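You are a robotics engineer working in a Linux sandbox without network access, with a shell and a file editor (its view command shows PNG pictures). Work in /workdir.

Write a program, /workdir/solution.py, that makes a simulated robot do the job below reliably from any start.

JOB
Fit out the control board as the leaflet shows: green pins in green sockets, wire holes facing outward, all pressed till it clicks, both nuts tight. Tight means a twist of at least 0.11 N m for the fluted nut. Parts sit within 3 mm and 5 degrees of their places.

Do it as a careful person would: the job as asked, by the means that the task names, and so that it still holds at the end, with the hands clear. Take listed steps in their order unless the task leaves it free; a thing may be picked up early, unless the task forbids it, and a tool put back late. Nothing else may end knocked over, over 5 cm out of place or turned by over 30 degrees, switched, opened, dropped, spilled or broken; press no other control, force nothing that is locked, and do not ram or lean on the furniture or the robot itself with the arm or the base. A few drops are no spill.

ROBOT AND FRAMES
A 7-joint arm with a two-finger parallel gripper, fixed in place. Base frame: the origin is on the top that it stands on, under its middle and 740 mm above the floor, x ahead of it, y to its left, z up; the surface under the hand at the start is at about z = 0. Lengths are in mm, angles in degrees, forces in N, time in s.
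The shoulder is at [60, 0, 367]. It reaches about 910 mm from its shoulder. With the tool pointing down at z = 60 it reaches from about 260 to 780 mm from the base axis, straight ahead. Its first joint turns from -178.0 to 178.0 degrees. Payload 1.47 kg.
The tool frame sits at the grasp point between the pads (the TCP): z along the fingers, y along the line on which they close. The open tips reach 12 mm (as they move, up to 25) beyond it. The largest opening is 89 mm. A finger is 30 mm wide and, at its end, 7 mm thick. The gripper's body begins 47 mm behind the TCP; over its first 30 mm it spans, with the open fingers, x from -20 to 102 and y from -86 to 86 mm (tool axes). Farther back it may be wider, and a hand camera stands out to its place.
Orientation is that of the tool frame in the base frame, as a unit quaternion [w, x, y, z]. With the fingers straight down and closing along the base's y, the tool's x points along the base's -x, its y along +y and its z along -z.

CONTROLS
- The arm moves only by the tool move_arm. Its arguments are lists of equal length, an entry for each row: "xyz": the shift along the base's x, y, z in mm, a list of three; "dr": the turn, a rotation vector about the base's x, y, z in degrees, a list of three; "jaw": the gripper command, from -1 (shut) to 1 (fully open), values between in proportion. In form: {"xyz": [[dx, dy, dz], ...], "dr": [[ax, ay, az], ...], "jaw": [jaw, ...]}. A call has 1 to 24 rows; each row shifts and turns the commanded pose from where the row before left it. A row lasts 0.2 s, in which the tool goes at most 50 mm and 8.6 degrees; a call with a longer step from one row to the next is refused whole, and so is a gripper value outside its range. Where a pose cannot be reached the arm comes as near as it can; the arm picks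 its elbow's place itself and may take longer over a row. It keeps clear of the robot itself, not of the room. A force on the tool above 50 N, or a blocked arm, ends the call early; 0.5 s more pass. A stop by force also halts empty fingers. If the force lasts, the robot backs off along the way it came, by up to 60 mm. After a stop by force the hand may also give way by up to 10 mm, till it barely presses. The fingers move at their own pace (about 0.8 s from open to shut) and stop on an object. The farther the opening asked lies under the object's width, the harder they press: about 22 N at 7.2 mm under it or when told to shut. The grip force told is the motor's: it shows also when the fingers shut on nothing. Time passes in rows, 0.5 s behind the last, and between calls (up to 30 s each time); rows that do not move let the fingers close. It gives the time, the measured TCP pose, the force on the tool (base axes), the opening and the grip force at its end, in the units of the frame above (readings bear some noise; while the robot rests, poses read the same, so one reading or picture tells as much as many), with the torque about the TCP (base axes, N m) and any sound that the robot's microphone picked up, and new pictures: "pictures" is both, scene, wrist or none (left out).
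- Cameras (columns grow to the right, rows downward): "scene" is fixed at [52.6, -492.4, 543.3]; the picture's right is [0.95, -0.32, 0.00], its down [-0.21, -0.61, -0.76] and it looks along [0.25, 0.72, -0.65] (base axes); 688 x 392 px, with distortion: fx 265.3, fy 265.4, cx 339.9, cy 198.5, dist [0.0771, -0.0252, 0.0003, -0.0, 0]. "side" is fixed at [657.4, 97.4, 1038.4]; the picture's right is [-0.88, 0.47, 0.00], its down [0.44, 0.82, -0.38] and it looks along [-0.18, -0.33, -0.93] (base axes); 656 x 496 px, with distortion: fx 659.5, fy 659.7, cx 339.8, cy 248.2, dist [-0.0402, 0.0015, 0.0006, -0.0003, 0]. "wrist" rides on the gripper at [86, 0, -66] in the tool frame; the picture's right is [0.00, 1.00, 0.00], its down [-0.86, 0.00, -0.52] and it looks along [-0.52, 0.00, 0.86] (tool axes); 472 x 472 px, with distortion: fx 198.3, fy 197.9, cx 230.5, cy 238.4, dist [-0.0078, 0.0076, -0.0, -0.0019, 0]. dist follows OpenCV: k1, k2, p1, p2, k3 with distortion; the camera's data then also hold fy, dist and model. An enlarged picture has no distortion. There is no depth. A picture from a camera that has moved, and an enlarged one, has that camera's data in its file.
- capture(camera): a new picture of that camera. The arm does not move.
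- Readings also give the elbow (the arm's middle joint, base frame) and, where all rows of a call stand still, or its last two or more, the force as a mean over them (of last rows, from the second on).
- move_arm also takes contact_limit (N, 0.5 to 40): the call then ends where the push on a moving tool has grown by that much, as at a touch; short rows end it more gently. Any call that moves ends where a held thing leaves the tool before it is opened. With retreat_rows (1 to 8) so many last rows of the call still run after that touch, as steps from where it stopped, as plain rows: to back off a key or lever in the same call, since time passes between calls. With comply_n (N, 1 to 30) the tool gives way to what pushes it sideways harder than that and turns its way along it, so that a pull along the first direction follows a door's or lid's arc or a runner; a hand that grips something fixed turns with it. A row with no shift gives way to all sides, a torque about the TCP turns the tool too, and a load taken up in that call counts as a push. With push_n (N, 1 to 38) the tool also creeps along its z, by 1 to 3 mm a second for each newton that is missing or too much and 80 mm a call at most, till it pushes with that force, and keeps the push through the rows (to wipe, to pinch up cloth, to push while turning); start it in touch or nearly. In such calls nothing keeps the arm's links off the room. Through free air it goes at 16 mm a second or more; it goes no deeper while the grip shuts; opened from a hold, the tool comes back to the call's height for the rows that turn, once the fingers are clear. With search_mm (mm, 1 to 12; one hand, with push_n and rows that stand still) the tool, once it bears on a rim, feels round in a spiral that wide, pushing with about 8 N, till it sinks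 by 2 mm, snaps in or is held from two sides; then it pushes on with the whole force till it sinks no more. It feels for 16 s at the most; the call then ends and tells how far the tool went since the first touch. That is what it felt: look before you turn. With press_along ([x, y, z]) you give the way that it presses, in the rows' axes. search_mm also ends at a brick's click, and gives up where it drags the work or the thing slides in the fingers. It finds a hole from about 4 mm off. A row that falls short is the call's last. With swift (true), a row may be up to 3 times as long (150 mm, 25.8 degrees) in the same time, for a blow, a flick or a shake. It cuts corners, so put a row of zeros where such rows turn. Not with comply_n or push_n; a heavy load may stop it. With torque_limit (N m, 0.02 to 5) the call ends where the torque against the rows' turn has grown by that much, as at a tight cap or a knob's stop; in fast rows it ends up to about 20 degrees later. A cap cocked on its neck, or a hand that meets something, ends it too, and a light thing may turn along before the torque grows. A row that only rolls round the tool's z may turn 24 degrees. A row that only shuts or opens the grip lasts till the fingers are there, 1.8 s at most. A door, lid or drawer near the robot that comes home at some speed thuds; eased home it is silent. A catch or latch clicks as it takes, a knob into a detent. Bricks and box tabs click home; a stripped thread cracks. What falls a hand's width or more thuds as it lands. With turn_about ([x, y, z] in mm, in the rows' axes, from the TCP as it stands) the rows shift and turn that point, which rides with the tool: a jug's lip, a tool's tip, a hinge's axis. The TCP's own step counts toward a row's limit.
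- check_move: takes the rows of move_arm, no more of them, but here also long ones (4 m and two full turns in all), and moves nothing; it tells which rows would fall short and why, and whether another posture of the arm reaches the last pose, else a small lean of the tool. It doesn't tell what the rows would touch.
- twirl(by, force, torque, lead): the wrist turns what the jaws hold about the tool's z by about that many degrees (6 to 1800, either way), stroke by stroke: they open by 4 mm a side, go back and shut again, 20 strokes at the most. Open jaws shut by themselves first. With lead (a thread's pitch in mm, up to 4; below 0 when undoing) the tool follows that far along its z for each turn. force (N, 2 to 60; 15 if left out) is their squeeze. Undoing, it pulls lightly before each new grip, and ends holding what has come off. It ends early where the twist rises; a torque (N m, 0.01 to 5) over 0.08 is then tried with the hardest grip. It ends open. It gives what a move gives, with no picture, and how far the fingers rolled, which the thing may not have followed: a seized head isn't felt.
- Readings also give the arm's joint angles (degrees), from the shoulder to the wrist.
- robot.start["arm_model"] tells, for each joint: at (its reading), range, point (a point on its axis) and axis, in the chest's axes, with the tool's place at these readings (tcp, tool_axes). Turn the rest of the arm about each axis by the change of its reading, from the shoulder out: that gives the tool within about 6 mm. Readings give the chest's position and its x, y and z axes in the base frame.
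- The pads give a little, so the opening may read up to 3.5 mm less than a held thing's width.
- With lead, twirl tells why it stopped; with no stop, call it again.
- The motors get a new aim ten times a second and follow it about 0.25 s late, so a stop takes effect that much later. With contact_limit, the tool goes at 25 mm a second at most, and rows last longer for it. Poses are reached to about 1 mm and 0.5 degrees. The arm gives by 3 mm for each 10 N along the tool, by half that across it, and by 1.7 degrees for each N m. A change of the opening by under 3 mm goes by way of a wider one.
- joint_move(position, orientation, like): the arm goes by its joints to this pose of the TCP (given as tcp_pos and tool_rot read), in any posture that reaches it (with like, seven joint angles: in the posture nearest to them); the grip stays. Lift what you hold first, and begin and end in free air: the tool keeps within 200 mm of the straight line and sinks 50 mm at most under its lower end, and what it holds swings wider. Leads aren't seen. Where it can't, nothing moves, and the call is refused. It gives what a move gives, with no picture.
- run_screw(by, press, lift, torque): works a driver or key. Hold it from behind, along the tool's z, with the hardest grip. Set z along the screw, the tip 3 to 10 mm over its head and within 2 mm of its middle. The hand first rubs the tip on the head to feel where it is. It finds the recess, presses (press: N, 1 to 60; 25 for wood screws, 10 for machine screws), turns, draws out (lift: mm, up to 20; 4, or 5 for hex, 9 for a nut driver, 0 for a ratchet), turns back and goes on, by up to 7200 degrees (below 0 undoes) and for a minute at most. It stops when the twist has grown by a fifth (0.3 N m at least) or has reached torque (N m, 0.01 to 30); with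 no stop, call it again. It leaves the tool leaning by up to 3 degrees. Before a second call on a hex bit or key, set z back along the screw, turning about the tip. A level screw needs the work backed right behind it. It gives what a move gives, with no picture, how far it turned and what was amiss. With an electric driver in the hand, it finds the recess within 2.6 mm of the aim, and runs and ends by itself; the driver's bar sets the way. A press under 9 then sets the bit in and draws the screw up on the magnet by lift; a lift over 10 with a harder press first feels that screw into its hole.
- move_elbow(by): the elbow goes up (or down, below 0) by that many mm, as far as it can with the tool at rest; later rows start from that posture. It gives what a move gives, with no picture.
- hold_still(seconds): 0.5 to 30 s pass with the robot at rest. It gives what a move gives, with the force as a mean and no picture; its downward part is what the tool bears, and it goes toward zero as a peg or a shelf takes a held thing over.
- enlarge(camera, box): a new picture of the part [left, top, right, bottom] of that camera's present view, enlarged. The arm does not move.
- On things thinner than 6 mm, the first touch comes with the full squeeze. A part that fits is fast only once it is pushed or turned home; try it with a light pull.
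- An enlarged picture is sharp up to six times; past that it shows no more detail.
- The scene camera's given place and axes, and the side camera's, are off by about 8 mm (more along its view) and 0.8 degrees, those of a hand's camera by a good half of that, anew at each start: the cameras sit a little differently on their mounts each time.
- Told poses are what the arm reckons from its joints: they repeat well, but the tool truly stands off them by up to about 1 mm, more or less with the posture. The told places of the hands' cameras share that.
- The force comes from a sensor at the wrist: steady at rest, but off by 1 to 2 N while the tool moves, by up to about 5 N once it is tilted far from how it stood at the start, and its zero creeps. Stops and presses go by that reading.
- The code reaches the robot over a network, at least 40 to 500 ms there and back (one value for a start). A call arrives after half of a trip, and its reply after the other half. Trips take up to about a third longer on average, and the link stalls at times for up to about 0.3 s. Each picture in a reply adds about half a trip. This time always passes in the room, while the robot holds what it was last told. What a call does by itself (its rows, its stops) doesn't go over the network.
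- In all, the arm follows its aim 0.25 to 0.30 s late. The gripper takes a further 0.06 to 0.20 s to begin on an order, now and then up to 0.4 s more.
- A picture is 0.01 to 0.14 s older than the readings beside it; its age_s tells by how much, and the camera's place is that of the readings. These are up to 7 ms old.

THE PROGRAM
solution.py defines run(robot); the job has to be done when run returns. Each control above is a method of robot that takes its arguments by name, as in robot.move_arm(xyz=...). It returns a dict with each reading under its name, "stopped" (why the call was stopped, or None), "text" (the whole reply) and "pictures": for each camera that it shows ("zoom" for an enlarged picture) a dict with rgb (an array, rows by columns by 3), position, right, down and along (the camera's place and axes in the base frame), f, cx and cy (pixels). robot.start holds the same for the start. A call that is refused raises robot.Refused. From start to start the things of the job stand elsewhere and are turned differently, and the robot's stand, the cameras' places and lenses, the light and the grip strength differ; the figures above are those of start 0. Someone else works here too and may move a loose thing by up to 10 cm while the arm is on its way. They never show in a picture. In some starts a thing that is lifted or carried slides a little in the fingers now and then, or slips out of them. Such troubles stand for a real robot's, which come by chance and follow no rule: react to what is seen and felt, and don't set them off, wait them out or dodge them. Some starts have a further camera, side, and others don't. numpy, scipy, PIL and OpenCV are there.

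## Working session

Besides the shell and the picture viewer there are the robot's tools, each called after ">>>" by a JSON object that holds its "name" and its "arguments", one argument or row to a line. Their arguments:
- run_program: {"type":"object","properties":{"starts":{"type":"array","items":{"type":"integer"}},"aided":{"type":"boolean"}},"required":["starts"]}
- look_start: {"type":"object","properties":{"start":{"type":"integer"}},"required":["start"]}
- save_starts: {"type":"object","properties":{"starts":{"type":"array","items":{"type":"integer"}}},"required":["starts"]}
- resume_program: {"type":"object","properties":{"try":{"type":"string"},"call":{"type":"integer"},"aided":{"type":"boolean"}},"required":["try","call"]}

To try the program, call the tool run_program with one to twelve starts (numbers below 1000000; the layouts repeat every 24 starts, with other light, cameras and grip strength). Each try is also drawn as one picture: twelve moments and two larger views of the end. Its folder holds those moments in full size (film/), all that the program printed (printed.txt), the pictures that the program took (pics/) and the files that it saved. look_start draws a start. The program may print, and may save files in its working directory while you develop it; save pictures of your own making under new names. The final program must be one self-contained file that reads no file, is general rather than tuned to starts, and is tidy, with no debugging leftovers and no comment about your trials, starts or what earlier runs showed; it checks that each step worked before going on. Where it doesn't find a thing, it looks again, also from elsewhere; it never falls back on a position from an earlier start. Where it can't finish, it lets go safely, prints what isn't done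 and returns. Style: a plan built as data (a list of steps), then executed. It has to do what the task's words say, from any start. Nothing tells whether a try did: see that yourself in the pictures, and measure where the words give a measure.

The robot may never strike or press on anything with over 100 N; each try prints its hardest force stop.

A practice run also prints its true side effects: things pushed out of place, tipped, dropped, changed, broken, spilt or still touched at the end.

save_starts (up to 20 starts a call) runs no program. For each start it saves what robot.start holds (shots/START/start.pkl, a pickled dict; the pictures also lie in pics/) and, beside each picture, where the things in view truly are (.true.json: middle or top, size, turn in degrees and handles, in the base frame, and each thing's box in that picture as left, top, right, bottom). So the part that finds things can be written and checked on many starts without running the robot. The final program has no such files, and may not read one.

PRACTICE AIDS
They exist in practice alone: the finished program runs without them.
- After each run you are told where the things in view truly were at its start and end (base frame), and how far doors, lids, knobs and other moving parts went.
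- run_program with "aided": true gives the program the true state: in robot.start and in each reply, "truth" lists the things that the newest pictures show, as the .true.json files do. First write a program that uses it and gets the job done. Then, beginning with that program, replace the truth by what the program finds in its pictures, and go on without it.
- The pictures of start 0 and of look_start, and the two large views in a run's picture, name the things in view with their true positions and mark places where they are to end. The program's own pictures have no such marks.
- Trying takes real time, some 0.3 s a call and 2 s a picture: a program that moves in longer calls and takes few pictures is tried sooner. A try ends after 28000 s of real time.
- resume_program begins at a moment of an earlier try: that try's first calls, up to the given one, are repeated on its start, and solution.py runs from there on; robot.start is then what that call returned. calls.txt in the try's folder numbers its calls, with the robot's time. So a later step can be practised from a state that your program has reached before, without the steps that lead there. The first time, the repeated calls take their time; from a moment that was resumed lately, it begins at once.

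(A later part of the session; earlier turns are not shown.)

>>> {"name": "run_program", "arguments": {
  "starts": [26,28],
  "aided": true
}}

```text
start 26: the program ran to its end; ended at 1828 s after 1146 calls; force stops 0; side effects: none; picture: runs/032_start26/film.png
truly, at the start (base frame, mm): control board middle [278.0, 411.0, 31.0], turned -83.0 degrees; tall spacer middle [341.0, 698.0, 16.0], turned -126.0 degrees; tall spacer middle [344.0, 631.0, 16.0], turned 167.0 degrees; fan bracket middle [345.0, 235.0, 7.0], turned -2.0 degrees; axis driver middle [320.0, 753.0, 11.0], turned -112.0 degrees; axis driver middle [76.0, 521.0, 11.0], turned -86.0 degrees; axis driver middle [403.0, 553.0, 11.0], turned -44.0 degrees; extruder driver middle [315.0, 586.0, 11.0], turned 72.0 degrees; extruder driver middle [138.0, 585.0, 11.0], turned 111.0 degrees; radio module middle [190.0, 746.0, 7.0], turned 136.0 degrees; terminal block middle [292.0, 102.0, 12.0], turned -44.0 degrees; terminal block middle [65.0, 220.0, 12.0], turned -89.0 degrees; terminal block middle [272.0, 183.0, 12.0], turned 70.0 degrees; flat fuse middle [140.0, 503.0, 3.0], turned -97.0 degrees; flat fuse middle [102.0, 282.0, 3.0], turned 163.0 degrees; fluted nut middle [377.0, 67.0, 6.0], turned -72.0 degrees
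truly, at the end (base frame, mm): control board middle [276.0, 410.0, 31.0], turned -82.0 degrees; tall spacer middle [341.0, 698.0, 16.0], turned -126.0 degrees; tall spacer middle [344.0, 631.0, 16.0], turned 167.0 degrees; fan bracket middle [345.0, 235.0, 7.0], turned -2.0 degrees; axis driver middle [266.0, 409.0, 29.0], turned -82.0 degrees; axis driver middle [258.0, 462.0, 29.0], turned -82.0 degrees; axis driver middle [262.0, 435.0, 29.0], turned -81.0 degrees; extruder driver middle [273.0, 355.0, 29.0], turned -82.0 degrees; extruder driver middle [269.0, 382.0, 29.0], turned -82.0 degrees; radio module middle [190.0, 746.0, 7.0], turned 136.0 degrees; terminal block middle [205.0, 475.0, 28.0], turned -82.0 degrees; terminal block middle [159.0, 589.0, 8.0], turned 130.0 degrees; terminal block middle [272.0, 183.0, 12.0], turned 70.0 degrees; flat fuse middle [140.0, 503.0, 3.0], turned -97.0 degrees; flat fuse middle [102.0, 282.0, 3.0], turned 163.0 degrees; fluted nut middle [377.0, 67.0, 6.0], turned -72.0 degrees
driver in Y: the axis driver has slipped out of the fingers
driver in E1: the extruder driver has slipped out of the fingers
driver in E1: a fitted part has come loose
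driver in E0: the extruder driver is not where it was expected
driver in E0: the arm did not get there: the held thing left the tool; the commanded pose is now the measured one
driver in E1: the arm did not get there: None
driver in E1: the hand was stopped: stopped in row 4: the force on the tool changed by as much as was asked; the commanded pose now lies on the row's line, as far along as the tool got
terminal block in BED: the green terminal block has slipped out of the fingers
terminal block in BED: the green terminal block is not where it was expected
terminal block in BED: the fingers did not close on the green terminal block as planned
terminal block in BED: the green terminal block is not where it was expected
terminal block in BED: the green terminal block did not come up with the hand
terminal block in BED: the green terminal block is not where it was expected
terminal block in BED: the green terminal block is not where it was expected
terminal block in BED: the green terminal block is not where it was expected
terminal block in BED: the green terminal block is not where it was expected
terminal block in BED: the green terminal block is not where it was expected
terminal block in BED: the green terminal block is not where it was expected
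terminal block in BED: the green terminal block is not where it was expected
terminal block in BED: the green terminal block is not where it was expected
terminal block in BED: the green terminal block is not where it was expected
terminal block in BED: the green terminal block is not where it was expected
terminal block in BED: the green terminal block is not where it was expected
terminal block in BED: the fingers did not close on the green terminal block as planned
terminal block in BED: the green terminal block is not where it was expected
terminal block in BED: the green terminal block is not where it was expected
terminal block in BED: the green terminal block did not come up with the hand
NOT DONE terminal block in BED failed 20 times
real 1303

start 28: the program ran to its end; ended at 1565 s after 679 calls; force stops 0; side effects: none; picture: runs/032_start28/film.png
truly, at the start (base frame, mm): control board middle [450.0, -263.0, 31.0], turned 180.0 degrees; tall spacer middle [522.0, -92.0, 16.0], turned 18.0 degrees; tall spacer middle [661.0, -312.0, 16.0], turned -108.0 degrees; fan bracket middle [303.0, -291.0, 7.0], turned -89.0 degrees; axis driver middle [542.0, -138.0, 11.0], turned 53.0 degrees; axis driver middle [619.0, -255.0, 11.0], turned 81.0 degrees; axis driver middle [461.0, -384.0, 11.0], turned 25.0 degrees; extruder driver middle [689.0, -181.0, 11.0], turned -78.0 degrees; extruder driver middle [624.0, -364.0, 11.0], turned -35.0 degrees; radio module middle [760.0, -198.0, 7.0], turned 105.0 degrees; terminal block middle [415.0, -112.0, 12.0], turned 104.0 degrees; terminal block middle [569.0, -101.0, 12.0], turned -28.0 degrees; terminal block middle [248.0, -103.0, 12.0], turned -6.0 degrees; flat fuse middle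 [478.0, -91.0, 3.0], turned -108.0 degrees; flat fuse middle [347.0, -112.0, 3.0], turned 67.0 degrees; fluted nut middle [217.0, -260.0, 6.0], turned -113.0 degrees
truly, at the end (base frame, mm): control board middle [450.0, -263.0, 31.0], turned 180.0 degrees; tall spacer middle [522.0, -92.0, 16.0], turned 18.0 degrees; tall spacer middle [661.0, -312.0, 16.0], turned -108.0 degrees; fan bracket middle [303.0, -292.0, 7.0], turned -89.0 degrees; axis driver middle [504.0, -253.0, 29.0], turned 180.0 degrees; axis driver middle [450.0, -253.0, 29.0], turned -180.0 degrees; axis driver middle [461.0, -384.0, 11.0], turned 25.0 degrees; extruder driver middle [396.0, -253.0, 29.0], turned -180.0 degrees; extruder driver middle [624.0, -364.0, 11.0], turned -35.0 degrees; radio module middle [283.0, -149.0, 14.0], turned 88.0 degrees; terminal block middle [415.0, -112.0, 12.0], turned 104.0 degrees; terminal block middle [569.0, -101.0, 12.0], turned -28.0 degrees; terminal block middle [464.0, -202.0, 28.0], turned 180.0 degrees; flat fuse middle [478.0, -91.0, 3.0], turned -108.0 degrees; flat fuse middle [347.0, -112.0, 3.0], turned 67.0 degrees; fluted nut middle [217.0, -260.0, 6.0], turned -113.0 degrees
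radio module: the radio module has slipped out of the fingers
NOT DONE no radio module was found
real 1429
```

```bash
cd /workdir && ls && wc -l src/*.py && cat build.py && cat lg.py && cat shim.py | head -150
```

```text
__pycache__
ba.py
build.py
collect.py
data
dev.py
e1.py
e2.py
e3.py
e4.py
ed.py
lg.py
lib.py
log.txt
m.jpg
m.png
mech.py
mont.py
o1.txt
o2.txt
ortho.py
pics
pm.py
rp.py
runs
shim.py
shots
solution.py
src
start0
steps.txt
t_a.py
t_ask.py
t_ask2.py
t_b.py
t_board.py
t_board2.py
t_br.py
t_cal.py
t_cal2.py
t_col.py
t_err.py
t_find.py
t_ins.py
t_k.py
t_load.py
t_map.py
t_marks.py
t_plan.py
t_rel.py
t_rel2.py
t_rest.py
t_rough.py
t_seat.py
t_slide.py
t_stat.py
t_steps.py
t_stereo.py
t_survey.py
t_sv.py
t_walls.py
t_world.py
t_x.py
t_y.py
tmp
    74 src/a_geom.py
    29 src/b_colour.py
    69 src/b_shape.py
   121 src/c_models.py
   157 src/d_vision.py
   196 src/dx_find.py
   157 src/e_arm.py
    84 src/f_eye.py
   110 src/g_kinds.py
   278 src/h_room.py
   343 src/i_scout.py
   278 src/j_hand.py
   310 src/k_fit.py
    49 src/l_plan.py
  2255 total
import glob,sys
code=''.join(open(f).read() for f in sorted(glob.glob('/workdir/src/*.py'))).rstrip()+'\n'
for extra in sys.argv[1:]: code+='\n\n'+open(f'/workdir/{extra}').read()
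open('/workdir/solution.py','w').write(code)
import sys,re
L=open(f'runs/{sys.argv[1]}/log.txt').read().split('\n'); a,b=int(sys.argv[2]),int(sys.argv[3]); brief=len(sys.argv)>4
n=0
for l in L:
    m=re.match(r'\[(\d+)\]',l)
    if m: n=int(m[1])
    if a<=n<=b:
        if re.search(r"move_arm (1 |2 \{'contact_limit': 4\}) ?t .* j\s*$",l) and (brief or 'contact' in l): continue
        if brief and re.search(r"(move_arm|joint_move) .* j\s*(\[.*\])?\s*$",l): continue
        l=re.sub(r"\{'contact_limit': ([\d.]+)\}",r"c\1",l).replace('move_arm','m').replace('joint_move','J').replace(', ',' ')
        print(re.sub(r' +',' ',l)[:int(__import__('os').environ.get('W',170))])
# ---- dev shim
import pickle as _pk, time as _tm, os as _os, traceback as _tb
np.set_printoptions(suppress=True,linewidth=200,precision=2)
_T0=_tm.time(); _CAP=1800
_log=open('log.txt','w'); _n=[0]; _S={'calls':0}
def log(*a): print(f"[{_S['calls']}]",*a,file=_log,flush=True)
def _overlay(view,scene,name):
    rgb=np.clip((view.image-0.05)*view.bench,0,255); im=(255*(rgb[:,:,::-1]/255.)**0.75).astype(np.uint8).copy()
    b,p=scene[0]; e=visible_edges(b,p,list(scene[1:]),view,step=4)
    for u in e.pixels: cv2.circle(im,tuple(np.round(u).astype(int).tolist()),0,(0,255,255),-1)
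    cv2.imwrite(f'v{_S["calls"]:04d}_{name}.jpg',im)
def _name(body):
    for k,v in globals().items():
        if isinstance(v,Kind) and v.body is body: return k
    return 'BOARD' if body is BOARD else 'FINGERS'
_sight=sight; _search=search
def sight(body,pose,view,leeway,others=(),*a,**k):
    s=_sight(body,pose,view,leeway,others,*a,**k); _S['view']=view
    if not _S.get('in'):
        import sys; fr=sys._getframe(1); me=fr.f_locals.get('self'); arm=getattr(me,'arm',None)
        with open('sights.pkl','ab') as fh: _pk.dump(dict(call=_S['calls'],who=fr.f_code.co_name,name=_name(body),prior=pose,pose=s.pose,q=s.quality,a=s.agreement,leeway=leeway,camera=view.camera,bench=view.bench,tool=arm and arm.pose,opening=arm and arm.opening),fh)
        log('  sight',_name(body),'d',apply(s.pose,body.middle)-apply(pose,body.middle),six_of(s.pose@inv(pose))[3:],'q %.2f a %.2f'%s[1:3]); _overlay(view,[(body,s.pose)]+list(others),_name(body))
    return s
def search(body,rests,view,near,within,others=(),*a,**k):
    _S['in']=1; t=_tm.time(); s=_search(body,rests,view,near,within,others,*a,**k); _S['in']=0
    log('  search',_name(body),len(rests),'at',apply(s.pose,body.middle),'yaw %.0f tilt %.0f'%(heading(s.pose[:,0]),angle_between(s.pose[:3,2],UP)),'q %.2f a %.2f'%s[1:3],'%.1fs'%(_tm.time()-t)); _overlay(view,[(body,s.pose)]+list(others),'s_'+_name(body))
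    return s
_sa=search_askew
def search_askew(body,view,near,within,scene):
    _S['in']=1; t=_tm.time(); s=_sa(body,view,near,within,scene); _S['in']=0; m=apply(s.pose,body.middle)
    log('  askew',_name(body),'at',m,'tilt %.0f'%angle_between(s.pose[:3,2],UP),'q %.2f a %.2f'%s[1:3],'%.1fs'%(_tm.time()-t),_truth(m)); _overlay(view,[(body,s.pose)]+list(scene),'a_'+_name(body))
    _pk.dump(dict(name=_name(body),near=near,within=within,scene=[(_name(b),p) for b,p in scene],camera=view.camera,bench=view.bench,truth=_S.get('truth')),open(f'a{_S["calls"]:04d}.pkl','wb'))
    return s
_tri=triangulated
def triangulated(body,pose,first,second,scene):
    _S['in']=1; p=_tri(body,pose,first,second,scene); _S['in']=0; m=apply(p,body.middle)
    log('  triangulated',_name(body),'moved',m-apply(pose,body.middle),'tilt %.0f'%angle_between(p[:3,2],UP),_truth(m)); _overlay(second,[(body,p)]+list(scene),'t_'+_name(body))
    return p
_slide_of=slide_of
def slide_of(marks,view,tool):
    t=_tm.time(); m,g=_slide_of(marks,view,tool); c=marks.points.mean(0)
    log('  slide',apply(m,c)-c,'pitch %.1f gain %.3f n %d %.1fs'%(six_of(m)[4],g,len(marks.points),_tm.time()-t))
    rgb=np.clip((view.image-0.05)*view.bench,0,255); im=(255*(rgb[:,:,::-1]/255.)**0.75).astype(np.uint8).copy()
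    for u in view.project(apply(tool,marks.points)): cv2.circle(im,tuple(np.round(u).astype(int).tolist()),0,(0,255,255),-1)
    for u in view.project(apply(tool@m,marks.points)): cv2.circle(im,tuple(np.round(u).astype(int).tolist()),0,(255,0,255),-1)
    cv2.imwrite(f'v{_S["calls"]:04d}_slide.jpg',im)
    _pk.dump(dict(points=marks.points,normals=marks.normals,camera=view.camera,f=view.f,centre=view.centre,bench=view.bench,tool=tool,truth=_S.get('truth')),open(f's{_S["calls"]:04d}.pkl','wb'))
    return m,g
class _Robot:
    def __init__(s,r): s.r=r; s.start=r.start; s.Refused=r.Refused
    def __getattr__(s,n):
        def f(**k):
            _S['calls']+=1
            if _tm.time()-_T0>_CAP and not _S.get('over'): _S['over']=1; raise Defeat('DEV TIME CAP')
            try: r=getattr(s.r,n)(**k)
            except s.Refused as e: log(n,'REFUSED',str(e)[:200]); raise
            if 'truth' in r and n=='enlarge': _S['truth']=r['truth']
            if n=='enlarge' and not _S.get('k'): _S['k']=1; log('enlarge keys',list(r))
            if n=='enlarge' and any(w in r['text'] for w in ('heard','snap','thud')): log('enlarge HEARD',r['text'][:300])
            if n!='enlarge':
                o={a:b for a,b in k.items() if a not in('xyz','dr','jaw','position','orientation','like')}
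                extra={a:b for a,b in r.items() if a not in s.start and a not in('truth','mean force','stops so far') and not a.startswith('stopped') and not a.startswith('joints allow')}
                log(n,len(k.get('xyz',[])) or '',o or '','t',r['time'],r['tcp_pos'],'F',r['contact_force'],'w',r['gripper_width'],r['gripper_force'],'j',(str(np.round(r['joint angles']).astype(int))+(' DEV %.0f'%np.abs(np.array(r['joint angles'])-k['like']).max() if np.abs(np.array(r['joint angles'])-k['like']).max()>25 else '')) if n=='joint_move' else '',(r['stopped'] or '').replace('the force on the tool changed by as much as was asked','TOUCH').split('; the commanded')[0][:140],extra or '','')
            return r
        return f
def _trace(cls,name,fmt):
    f=getattr(cls,name)
    def g(s,*a,**k):
        t=_tm.time()
        try: r=f(s,*a,**k)
        except Trouble as e: log('!!',name,'TROUBLE',e); raise
        log('--',name,fmt(s,a,r),'%.0fs'%(_tm.time()-t)); return r
    setattr(cls,name,g)
def _truth(p):
    T=_S.get('truth')
    if not T: return ''
    L=T if isinstance(T,list) else T.get('things',[])
    if not L: return ''
    t=min(L,key=lambda t:norm(np.array(t['centre'])-p)); return f"TRUE {t['name']} d {np.array(t['centre'])-p} yaw {t['yaw']} tilt {t['tilt']}"
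if 'Fitter' in globals():
    _ln=lambda T:'%.0f'%angle_between(T[:3,2],-UP)
    _hp=lambda s:apply(s.arm.pose@s.hold.pose,s.hold.body.middle)
    _trace(Fitter,'choose',lambda s,a,r:f"{a[0].name}: at {r[0].middle()} lean {_ln(r[0].pose@r[1].tool)}/{r[1].goal and _ln(r[1].goal.pose@r[1].tool)} w {r[1].width:.1f} cost {r[1].cost:.1f} {'ROUGH' if r[1].goal is None else ('STAGE' if r[1].goal.pose is r[1].goal.rest else 'TIP') if r[1].goal.onward else ''}")
    _trace(Hand,'close_on',lambda s,a,r:f"vs plan {six_of(s.hold.pose@a[1].tool)} marks {len(s.hold.marks.points)} z {a[0].pose[2,3]:.1f} {_truth(_hp(s))}")
    _trace(Hand,'check_hold',lambda s,a,r:f"{'SLID '+str(apply(s.hold.pose,s.hold.body.middle)-apply(s.hold.taken,s.hold.body.middle))+str(six_of(s.hold.pose@inv(s.hold.taken))[3:]) if r else ''} {_truth(_hp(s))}")
    def _flip(s,a,r):
        t=a[0]
        if len(t.kind.symmetries)>1: return _truth(t.middle())
        _S['in']=1; m=[sight(t.kind.body,t.pose@turn(z=y),_S['view'],AT_REST,s.scene(t),2) for y in (0,180)]; _S['in']=0
        return 'flip q %.2f/%.2f a %.2f/%.2f'%(m[0][1],m[1][1],m[0][2],m[1][2])+' yaw %.0f '%heading(t.pose[:,0])+_truth(t.middle())
    _trace(Hand,'look_again',_flip)
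    _trace(Fitter,'line_up',lambda s,a,r:f"home {r:.1f}")
    _trace(Hand,'set_down',lambda s,a,r:"")
    _trace(Fitter,'standing_in',lambda s,a,r:f"{r is not None}")
    _trace(Hand,'lay_aside',lambda s,a,r:"")
    _trace(Hand,'drag_clear',lambda s,a,r:f"{a[0].middle()}")
    _trace(Scout,'leads',lambda s,a,r:f"{a[0].name} {[x.round() for x in r]}")
    _trace(Scout,'likenesses',lambda s,a,r:f"{a[0].name} {[x.round() for x in r]}")
    _trace(Scout,'examine',lambda s,a,r:f"{r} {_truth(a[1])}")
    def _hs(s,a,r):
        st,t=a; out=f"{r:.1f}"
        if len(st.kind.symmetries)==1:
            _S['in']=1; m=[sight(st.kind.body,s.room.board@st.seat@turn(z=y),_S['view'],[0.3,0.3,2,1,1,3],s.scene(t)) for y in (0,180)]; _S['in']=0
            out+=' flip q %.2f/%.2f a %.2f/%.2f'%(m[0][1],m[1][1],m[0][2],m[1][2])
        return out+' '+_truth(apply(s.room.board@st.seat,st.kind.body.middle))
    _trace(Fitter,'gap_seen',_hs)
    _trace(Fitter,'recover',lambda s,a,r:"")
    _trace(Scout,'seek',lambda s,a,r:f'{a[0].name} {r}')
    _trace(Scout,'survey',lambda s,a,r:f"{len(s.room.loose)} parts, err {six_of(s.eye.error)} drift {s.eye.drift}")
    _trace(Fitter,'attempt',lambda s,a,r:"DONE "+a[0].name)
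    _way=Scout.way_to
    def _wt(s,goal,joints,load):
        r=_way(s,goal,joints,load)
        if r is None:
            log('NO WAY from',s.arm.joints,'to',joints); room=s.room
            _pk.dump(dict(goal=goal,joints=joints,load=load,at=s.arm.joints,pose=s.arm.pose,opening=s.arm.opening,board=room.board,loose=[(_name(t.kind.body),t.pose) for t in room.loose],fitted=[x.name for x in room.fitted]),open(f'noway{_S["calls"]}.pkl','wb'))
        return r
    Scout.way_to=_wt
    _survey=Scout.survey
    def _sv(s,kinds):
        _survey(s,kinds); room=s.room
        _pk.dump(dict(error=s.eye.error,drift=s.eye.drift,mount=s.eye.mount,records=s.eye.records,bench=s.eye.bench,board=room.board,loose=[(_name(t.kind.body),t.pose) for t in room.loose],tall=room.tall,clutter=room.clutter,bare=room.bare,bearing=s.bearing,start={k:v for k,v in s.arm.robot.start.items() if k!='pictures'}),open('world.pkl','wb'))
    Scout.survey=_sv
if 'run' in globals():
    _run=run
    def run(robot):
        t=_tm.time()
        try: _run(_Robot(robot))
        finally: print('real %.0f s'%(_tm.time()-t))
```

```bash
cd /workdir && cat src/j_hand.py
```

```text
# ---------------------------------------------------------------- picking up and setting down

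SQUEEZE, DRAG = 8.0, 30.0
AT_REST, PROPPED, ASKEW = [3, 3, 0.02, 0.05, 0.05, 4], [3, 3, 0.5, 4, 4, 4], [3, 3, 3, 8, 8, 4]


class Hold:
    """A part in the fingers: its pose in the tool frame, as first taken and as it is now; and the tries to put it back."""

    def __init__(self, thing, width, pose, marks):
        self.thing, self.body, self.width, self.marks = thing, thing.kind.body, width, marks
        self.taken, self.pose, self.tries = pose, pose, 0

    def span(self):
        """The opening that clears the whole part."""
        return 2 * np.abs(apply(self.pose, self.body.points)[:, 1]).max()

    def tool_for(self, pose):
        return pose @ inv(self.pose)


def farthest_shift(body, before, after):
    return norm(apply(before, body.points) - apply(after, body.points), axis=1).max()


class Hand:
    """Takes parts from the bench and moves them about, by sight and touch.

    aim: the pose that the hand last made for. shunned: the latest aims that ended in trouble.
    """

    def __init__(self, robot):
        self.arm = Arm(robot)
        self.eye, self.room = Eye(robot, self.arm), Room(self.arm.kinematics)
        self.scout, self.hold, self.lost = Scout(self.arm, self.eye, self.room), None, []
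        self.aim, self.shunned = self.arm.pose, deque(maxlen=2)

    def scene(self, without=None):
        return [(fingers_body(self.arm.opening), self.arm.pose)] + self.room.scene(without)

    def look_at(self, body, pose, margin=5):
        return self.eye.look(apply(pose, body.middle), 1.15 * body.radius + margin)

    def has_room(self, tool, width, opening, without=None):
        """Whether the hand can get to a pose along its own axis without touching anything."""
        points = self.room.obstacles(without) - [0, 0, 0, 0.8]
        return (room_ahead(tool, hand_boxes(width, opening), points, 0, np.zeros(1), DRAW_BACK)[0] > -1
                and self.room.posture(tool, hover_over(tool)) is not None)

    def hover(self, tool):
        self.aim, joints = tool, self.room.posture(tool, hover_over(tool))
        if joints is None:
            raise Trouble("the place is out of reach")
        self.scout.travel(hover_over(tool), joints, self.hold and apply(self.hold.pose, self.hold.body.points))

    def feel_way(self, goal, tries=1):
        """Goes to a goal close by and stops at any touch; further tries work against the play of the joints."""
        for tried in range(tries):
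            if self.arm.move(goal, pace=5, contact_limit=4):
                raise Trouble(f"the hand was stopped: {self.arm.reading['stopped']}")
            askew = np.radians(six_of(goal @ inv(self.arm.pose))[5]) * (self.hold.body.radius if self.hold else 0)
            if norm([*(goal - self.arm.pose)[:2, 3], askew]) < 0.4 + 0.08 * tried:
                break

    def lower(self, height, force):
        """Goes down gently to a height of the TCP; True if it met that force on the way."""
        return self.arm.move(shift(z=height - self.arm.pose[2, 3]) @ self.arm.pose, pace=0.8, contact_limit=force) is not None

    def push(self, force, **options):
        self.arm.wait(6, push_n=force, press_along=[0, 0, -1], **options)

    def draw_back(self):
        away = hover_over(self.arm.pose)
        if not self.arm.move(self.arm.pose @ shift(z=-25), pace=5, contact_limit=8):
            self.arm.move(away)

    def check_board(self, point, radius, slack):
        room, hold = self.room, self.hold
        view = self.eye.look(point, radius)
        others = self.scene()[:1] + room.scene()[1:] + ([(hold.body, self.arm.pose @ hold.pose)] if hold else [])
        sighting = sight_board(room.board, view, [2, 2, 0.04, 0.1, 0.1, 0.7], others, slack)
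        if sighting.merit() < 0.47 or sighting.agreement < 0:
            raise Trouble("the board is not where it was seen")
        room.move_board(sighting.pose)

    def look_again(self, thing, slack):
        """Brings the pose of a loose part up to date; with much slack it may also have tilted, turned or toppled."""
        kind, body = thing.kind, thing.kind.body
        view, others = self.look_at(body, thing.pose, 2 * slack), self.scene(thing)
        best = sight(body, thing.pose, view, PROPPED if thing.askew else AT_REST, others, slack)
        if slack > 3:
            level = shift(z=apply(thing.pose, body.points)[:, 2].min() - BENCH_TOP) if self.room.is_on_board(thing) else np.eye(4)
            rests = [level @ rest for rest in (kind.rests[:1] if best.quality > 0.6 else kind.rests)]
            rival = search(body, rests, view, thing.middle(), 2 * slack, others)
            best = rival if rival.merit() > best.merit() + 0.08 else best
            rival = sight(body, best.pose, view, ASKEW, others)
            propped = angle_between(rival.pose[2, :3], best.pose[2, :3]) > 2.5 or rival.pose[2, 3] > best.pose[2, 3] + 2
            if propped and rival.merit() > best.merit() + 0.12:
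                best, thing.askew = rival, True
        if best.quality < 0.6 and not best.is_convincing():
            self.lose(thing)
            raise Trouble(f"the {kind.name} is not where it was expected")
        thing.pose = best.pose

    def pick_up(self, thing, carry):
        """Takes a part with the planned grip; False if it lies otherwise than the plan assumed."""
        arm, body, planned = self.arm, thing.kind.body, thing.pose
        self.hover(planned @ carry.tool)
        arm.grip(carry.opening)
        if self.room.is_on_board(thing):
            self.check_board(thing.middle(), 70, 5)
        self.look_again(thing, 4)
        if farthest_shift(body, planned, thing.pose) > 3 + 0.05 * body.radius:
            return False
        self.feel_way(thing.pose @ carry.tool @ shift(z=-28))
        self.look_again(thing, 2)
        self.close_on(thing, carry)
        lifted = hover_over(arm.pose)
        if arm.move(shift(z=LIFT) @ arm.pose, pace=5, contact_limit=8) or arm.move(lifted, pace=15) or not self.is_holding():
            raise Trouble(f"the {thing.kind.name} did not come up with the hand")
        return True

    def close_on(self, thing, carry):
        arm, body = self.arm, thing.kind.body
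        goal, bottom = thing.pose @ carry.tool, apply(thing.pose, body.points)[:, 2].min()
        for perch in self.room.perches(thing.kind):
            if norm(perch[:3, 3] - thing.middle()) < 8:
                goal = goal @ shift(y=np.clip(apply(inv(goal), perch[:3, 3])[1], -2, 2))
        line_of_sight = self.eye.camera(arm.pose)[:3, 3] - thing.middle()
        self.feel_way(shift(z=3) @ goal, tries=3)
        on_bench = bottom < 2 and fingertip_height(goal, carry.width) < bottom + 1.5
        if self.lower(goal[2, 3] - (2.5 if on_bench else 0), 2.5):
            if arm.pose[2, 3] > goal[2, 3] + 2.5:
                raise Trouble("the fingers were stopped short of the part")
            if on_bench:
                higher = fingertip_height(arm.pose, arm.opening) - bottom
                felt = shift(*line_of_sight * higher / line_of_sight[2])
                thing.pose, goal = felt @ thing.pose, felt @ goal
            arm.move(shift(z=0.2 + tip_reach(carry.width) - tip_reach(arm.opening)) @ arm.pose)
        arm.grip(carry.width - SQUEEZE)
        if not -3.5 < arm.opening - carry.width < 2:
            arm.grip(carry.opening)
            raise Trouble(f"the fingers did not close on the {thing.kind.name} as planned")
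        view, others = self.look_at(body, thing.pose), self.scene(thing)
        centred = carry.tool @ motion(six_of(inv(goal) @ arm.pose) * [1, 0, 1, 0, 1, 0])
        standing = sight(body, arm.pose @ inv(centred), view, [1.5, 1.5, 0.03, 0.1, 0.1, 0.3], others, 1.5)
        marks = edge_marks(body, standing.pose, view, others[0], self.room.board_scene())
        self.room.loose.remove(thing)
        self.hold = Hold(thing, arm.opening, inv(arm.pose) @ standing.pose, marks)

    def drags(self, thing):
        """Poses of the shut hand with a fingertip's edge on the part, each with a shift toward more room; the best first."""
        body, points, foot = thing.kind.body, self.room.obstacles(thing), self.arm.kinematics.foot
        outline = apply(thing.pose, body.outline)
        top = np.r_[apply(thing.pose, body.weight)[:2], outline[:, 2].max()]
        walls = KDTree(points[points[:, 2] > min(outline[:, 2].min() + 2, PCB_TOP), :2])

        def merit(way):
            space = [min(walls.query((outline + part * way)[:, :2])[0].min(), 15) for part in (0.15, 0.3, 0.6, 1)]
            return sum(space) - 0.1 * abs(norm(top + way - foot) - 500)

        for way, lean, yaw in product(sorted(ring(0, DRAG), key=merit)[:-6:-1], (30, -30, 50), (180, 140, 220, 100, 260, 50, 310, 0)):
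            tool = shift(*top) @ turn(z=heading(top - foot) + yaw) @ turn(y=lean) @ TOOL_DOWN @ shift(15 * np.sign(lean), 0, -tip_reach(0))
            if not is_like(tool, self.shunned) and all(self.has_room(shift(*part * way) @ tool, 0, 0, thing) for part in (0, 0.5, 1)):
                yield tool, way

    def drag_clear(self, thing):
        """Drags a part that can't be gripped where it lies; it is to be looked for again afterwards."""
        arm, planned = self.arm, thing.middle()
        for tool, way in islice(self.drags(thing), 1):
            self.hover(tool)
            arm.grip(FULL_OPENING / 2)
            self.look_again(thing, 4)
            if norm(thing.middle() - planned) < 4:
                tool = shift(*thing.middle() - planned) @ tool
                arm.grip(0)
                self.feel_way(shift(z=6) @ tool, tries=2)
                if self.lower(tool[2, 3] - 6, 2):
                    arm.rows([way / 15] * 15, np.zeros((15, 3)), push_n=3, press_along=[0, 0, -1], contact_limit=5)
                self.draw_back()

    def is_holding(self):
        return self.hold is not None and self.arm.opening > self.hold.width - 0.75 * SQUEEZE

    def check_hold(self):
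        """Looks how the part sits in the fingers; True if it has slid, and then the hold is brought up to date."""
        arm, hold = self.arm, self.hold
        if not self.is_holding():
            raise Trouble(f"the {hold.thing.kind.name} has slipped out of the fingers")
        view = self.look_at(hold.body, arm.pose @ hold.taken)
        points = apply(arm.pose, hold.marks.points)
        shown = cast(self.room.board_scene(), view, view.project(points))[0] > view.depth(points) + 3
        if shown.sum() > 20:
            slide, gain = slide_of(Marks(hold.marks.points[shown], hold.marks.normals[shown]), view, arm.pose)
            hold.pose = slide @ hold.taken if gain > 0.1 else hold.taken
        return farthest_shift(hold.body, hold.taken, hold.pose) > 1

    def give_up_hold(self, pose):
        thing, self.hold = self.hold.thing, None
        thing.pose, thing.askew, thing.tries, thing.has_clicked = pose, False, 0, False
        self.room.loose.append(thing)

    def let_go(self, pose, opening=0.0):
        self.arm.grip(max(opening, self.hold.width + FINGER_PLAY))
        self.give_up_hold(pose)
        self.draw_back()

    def check_room(self, pose):
        """Makes sure that the part is still held so that it can be brought to a pose."""
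        hold = self.hold
        if self.check_hold() and not self.has_room(shift(z=1) @ hold.tool_for(pose), hold.width, hold.width + FINGER_PLAY):
            raise Trouble("the part has slid too far in the fingers")

    def set_down(self, pose, rest):
        """Lets the held part go in a pose, from which it is to come to rest in another or the same."""
        hold, fall = self.hold, inv(pose) @ rest
        self.hover(hold.tool_for(pose))
        if self.room.is_over_board(pose[:3, 3], 3):
            board = self.room.board
            self.check_board(pose[:3, 3], 70, 5)
            pose = self.room.board @ inv(board) @ pose
        self.check_room(pose)
        goal = hold.tool_for(pose)
        self.feel_way(shift(z=LIFT) @ goal)
        self.feel_way(shift(z=6) @ goal, tries=3)
        self.lower(goal[2, 3] - 4, 2.5)
        if self.arm.pose[2, 3] > goal[2, 3] + 4:
            raise Trouble("the hand was stopped before the part was down")
        self.let_go(pose @ fall, hold.span() + 4)
        self.look_again(hold.thing, 4)

    def spare_stands(self):
        """Poses in which the held part can be set down: where it lay, on a terminal block or at a spare spot."""
        room, hold, kind = self.room, self.hold, self.hold.thing.kind
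        poses = [] if room.is_on_board(hold.thing) else [hold.thing.pose]
        poses += [perch @ turn(z=yaw) @ kind.rests[0] @ alike for perch, alike, yaw in product(room.perches(kind), kind.symmetries, (0, 180))]
        poses += [shift(*spot) @ turn(z=yaw) @ rest @ alike
                  for rest, spot, alike, yaw in product(kind.rests, room.spare_spots(), kind.symmetries, range(0, 360, 45))]
        for pose in poses:
            tool = hold.tool_for(pose)
            if tool[2, 2] < -0.3 and abs(tool[2, 1]) < 0.3 and fingertip_height(tool, hold.width) > -1.5:
                if not is_like(tool, self.shunned) and self.has_room(shift(z=3) @ tool, hold.width, hold.width + FINGER_PLAY):
                    yield pose

    def lay_aside(self):
        """Lowers the hand onto the bench at a spare spot and opens it, however the part sits in the fingers."""
        for spot, yaw in product(self.room.spare_spots(), (180, 135, 225, 90, 270)):
            tool = shift(*spot + 60 * UP) @ turn(z=heading(spot - self.arm.kinematics.foot) + yaw) @ TOOL_DOWN
            if self.has_room(tool, self.hold.width, FULL_OPENING):
                self.hover(tool)
                self.feel_way(tool)
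                self.lower(15, 2.5)
                thing = self.hold.thing
                self.let_go(self.arm.pose @ self.hold.pose, FULL_OPENING / 2)
                return self.lose(thing)
        raise Trouble("there is no room to lay the part aside")

    def lose(self, thing):
        self.room.loose.remove(thing)
        self.lost.append(thing)

    def free_hand(self):
        """Gets the hand clear and empty."""
        arm, hold = self.arm, self.hold
        if self.is_holding():
            if arm.move(shift(z=max(0.0, 135 - arm.pose[2, 3])) @ arm.pose, pace=5, contact_limit=8) and self.is_holding():
                return self.let_go(arm.pose @ hold.pose)
        if self.is_holding():
            hold.tries += 1
            pose = next(self.spare_stands(), None) if hold.tries <= 2 else None
            return self.lay_aside() if pose is None else self.set_down(pose, pose)
        if hold:
            self.give_up_hold(arm.pose @ hold.pose)
            self.lose(hold.thing)
        if arm.pose[2, 3] < 120:
            self.draw_back()
```

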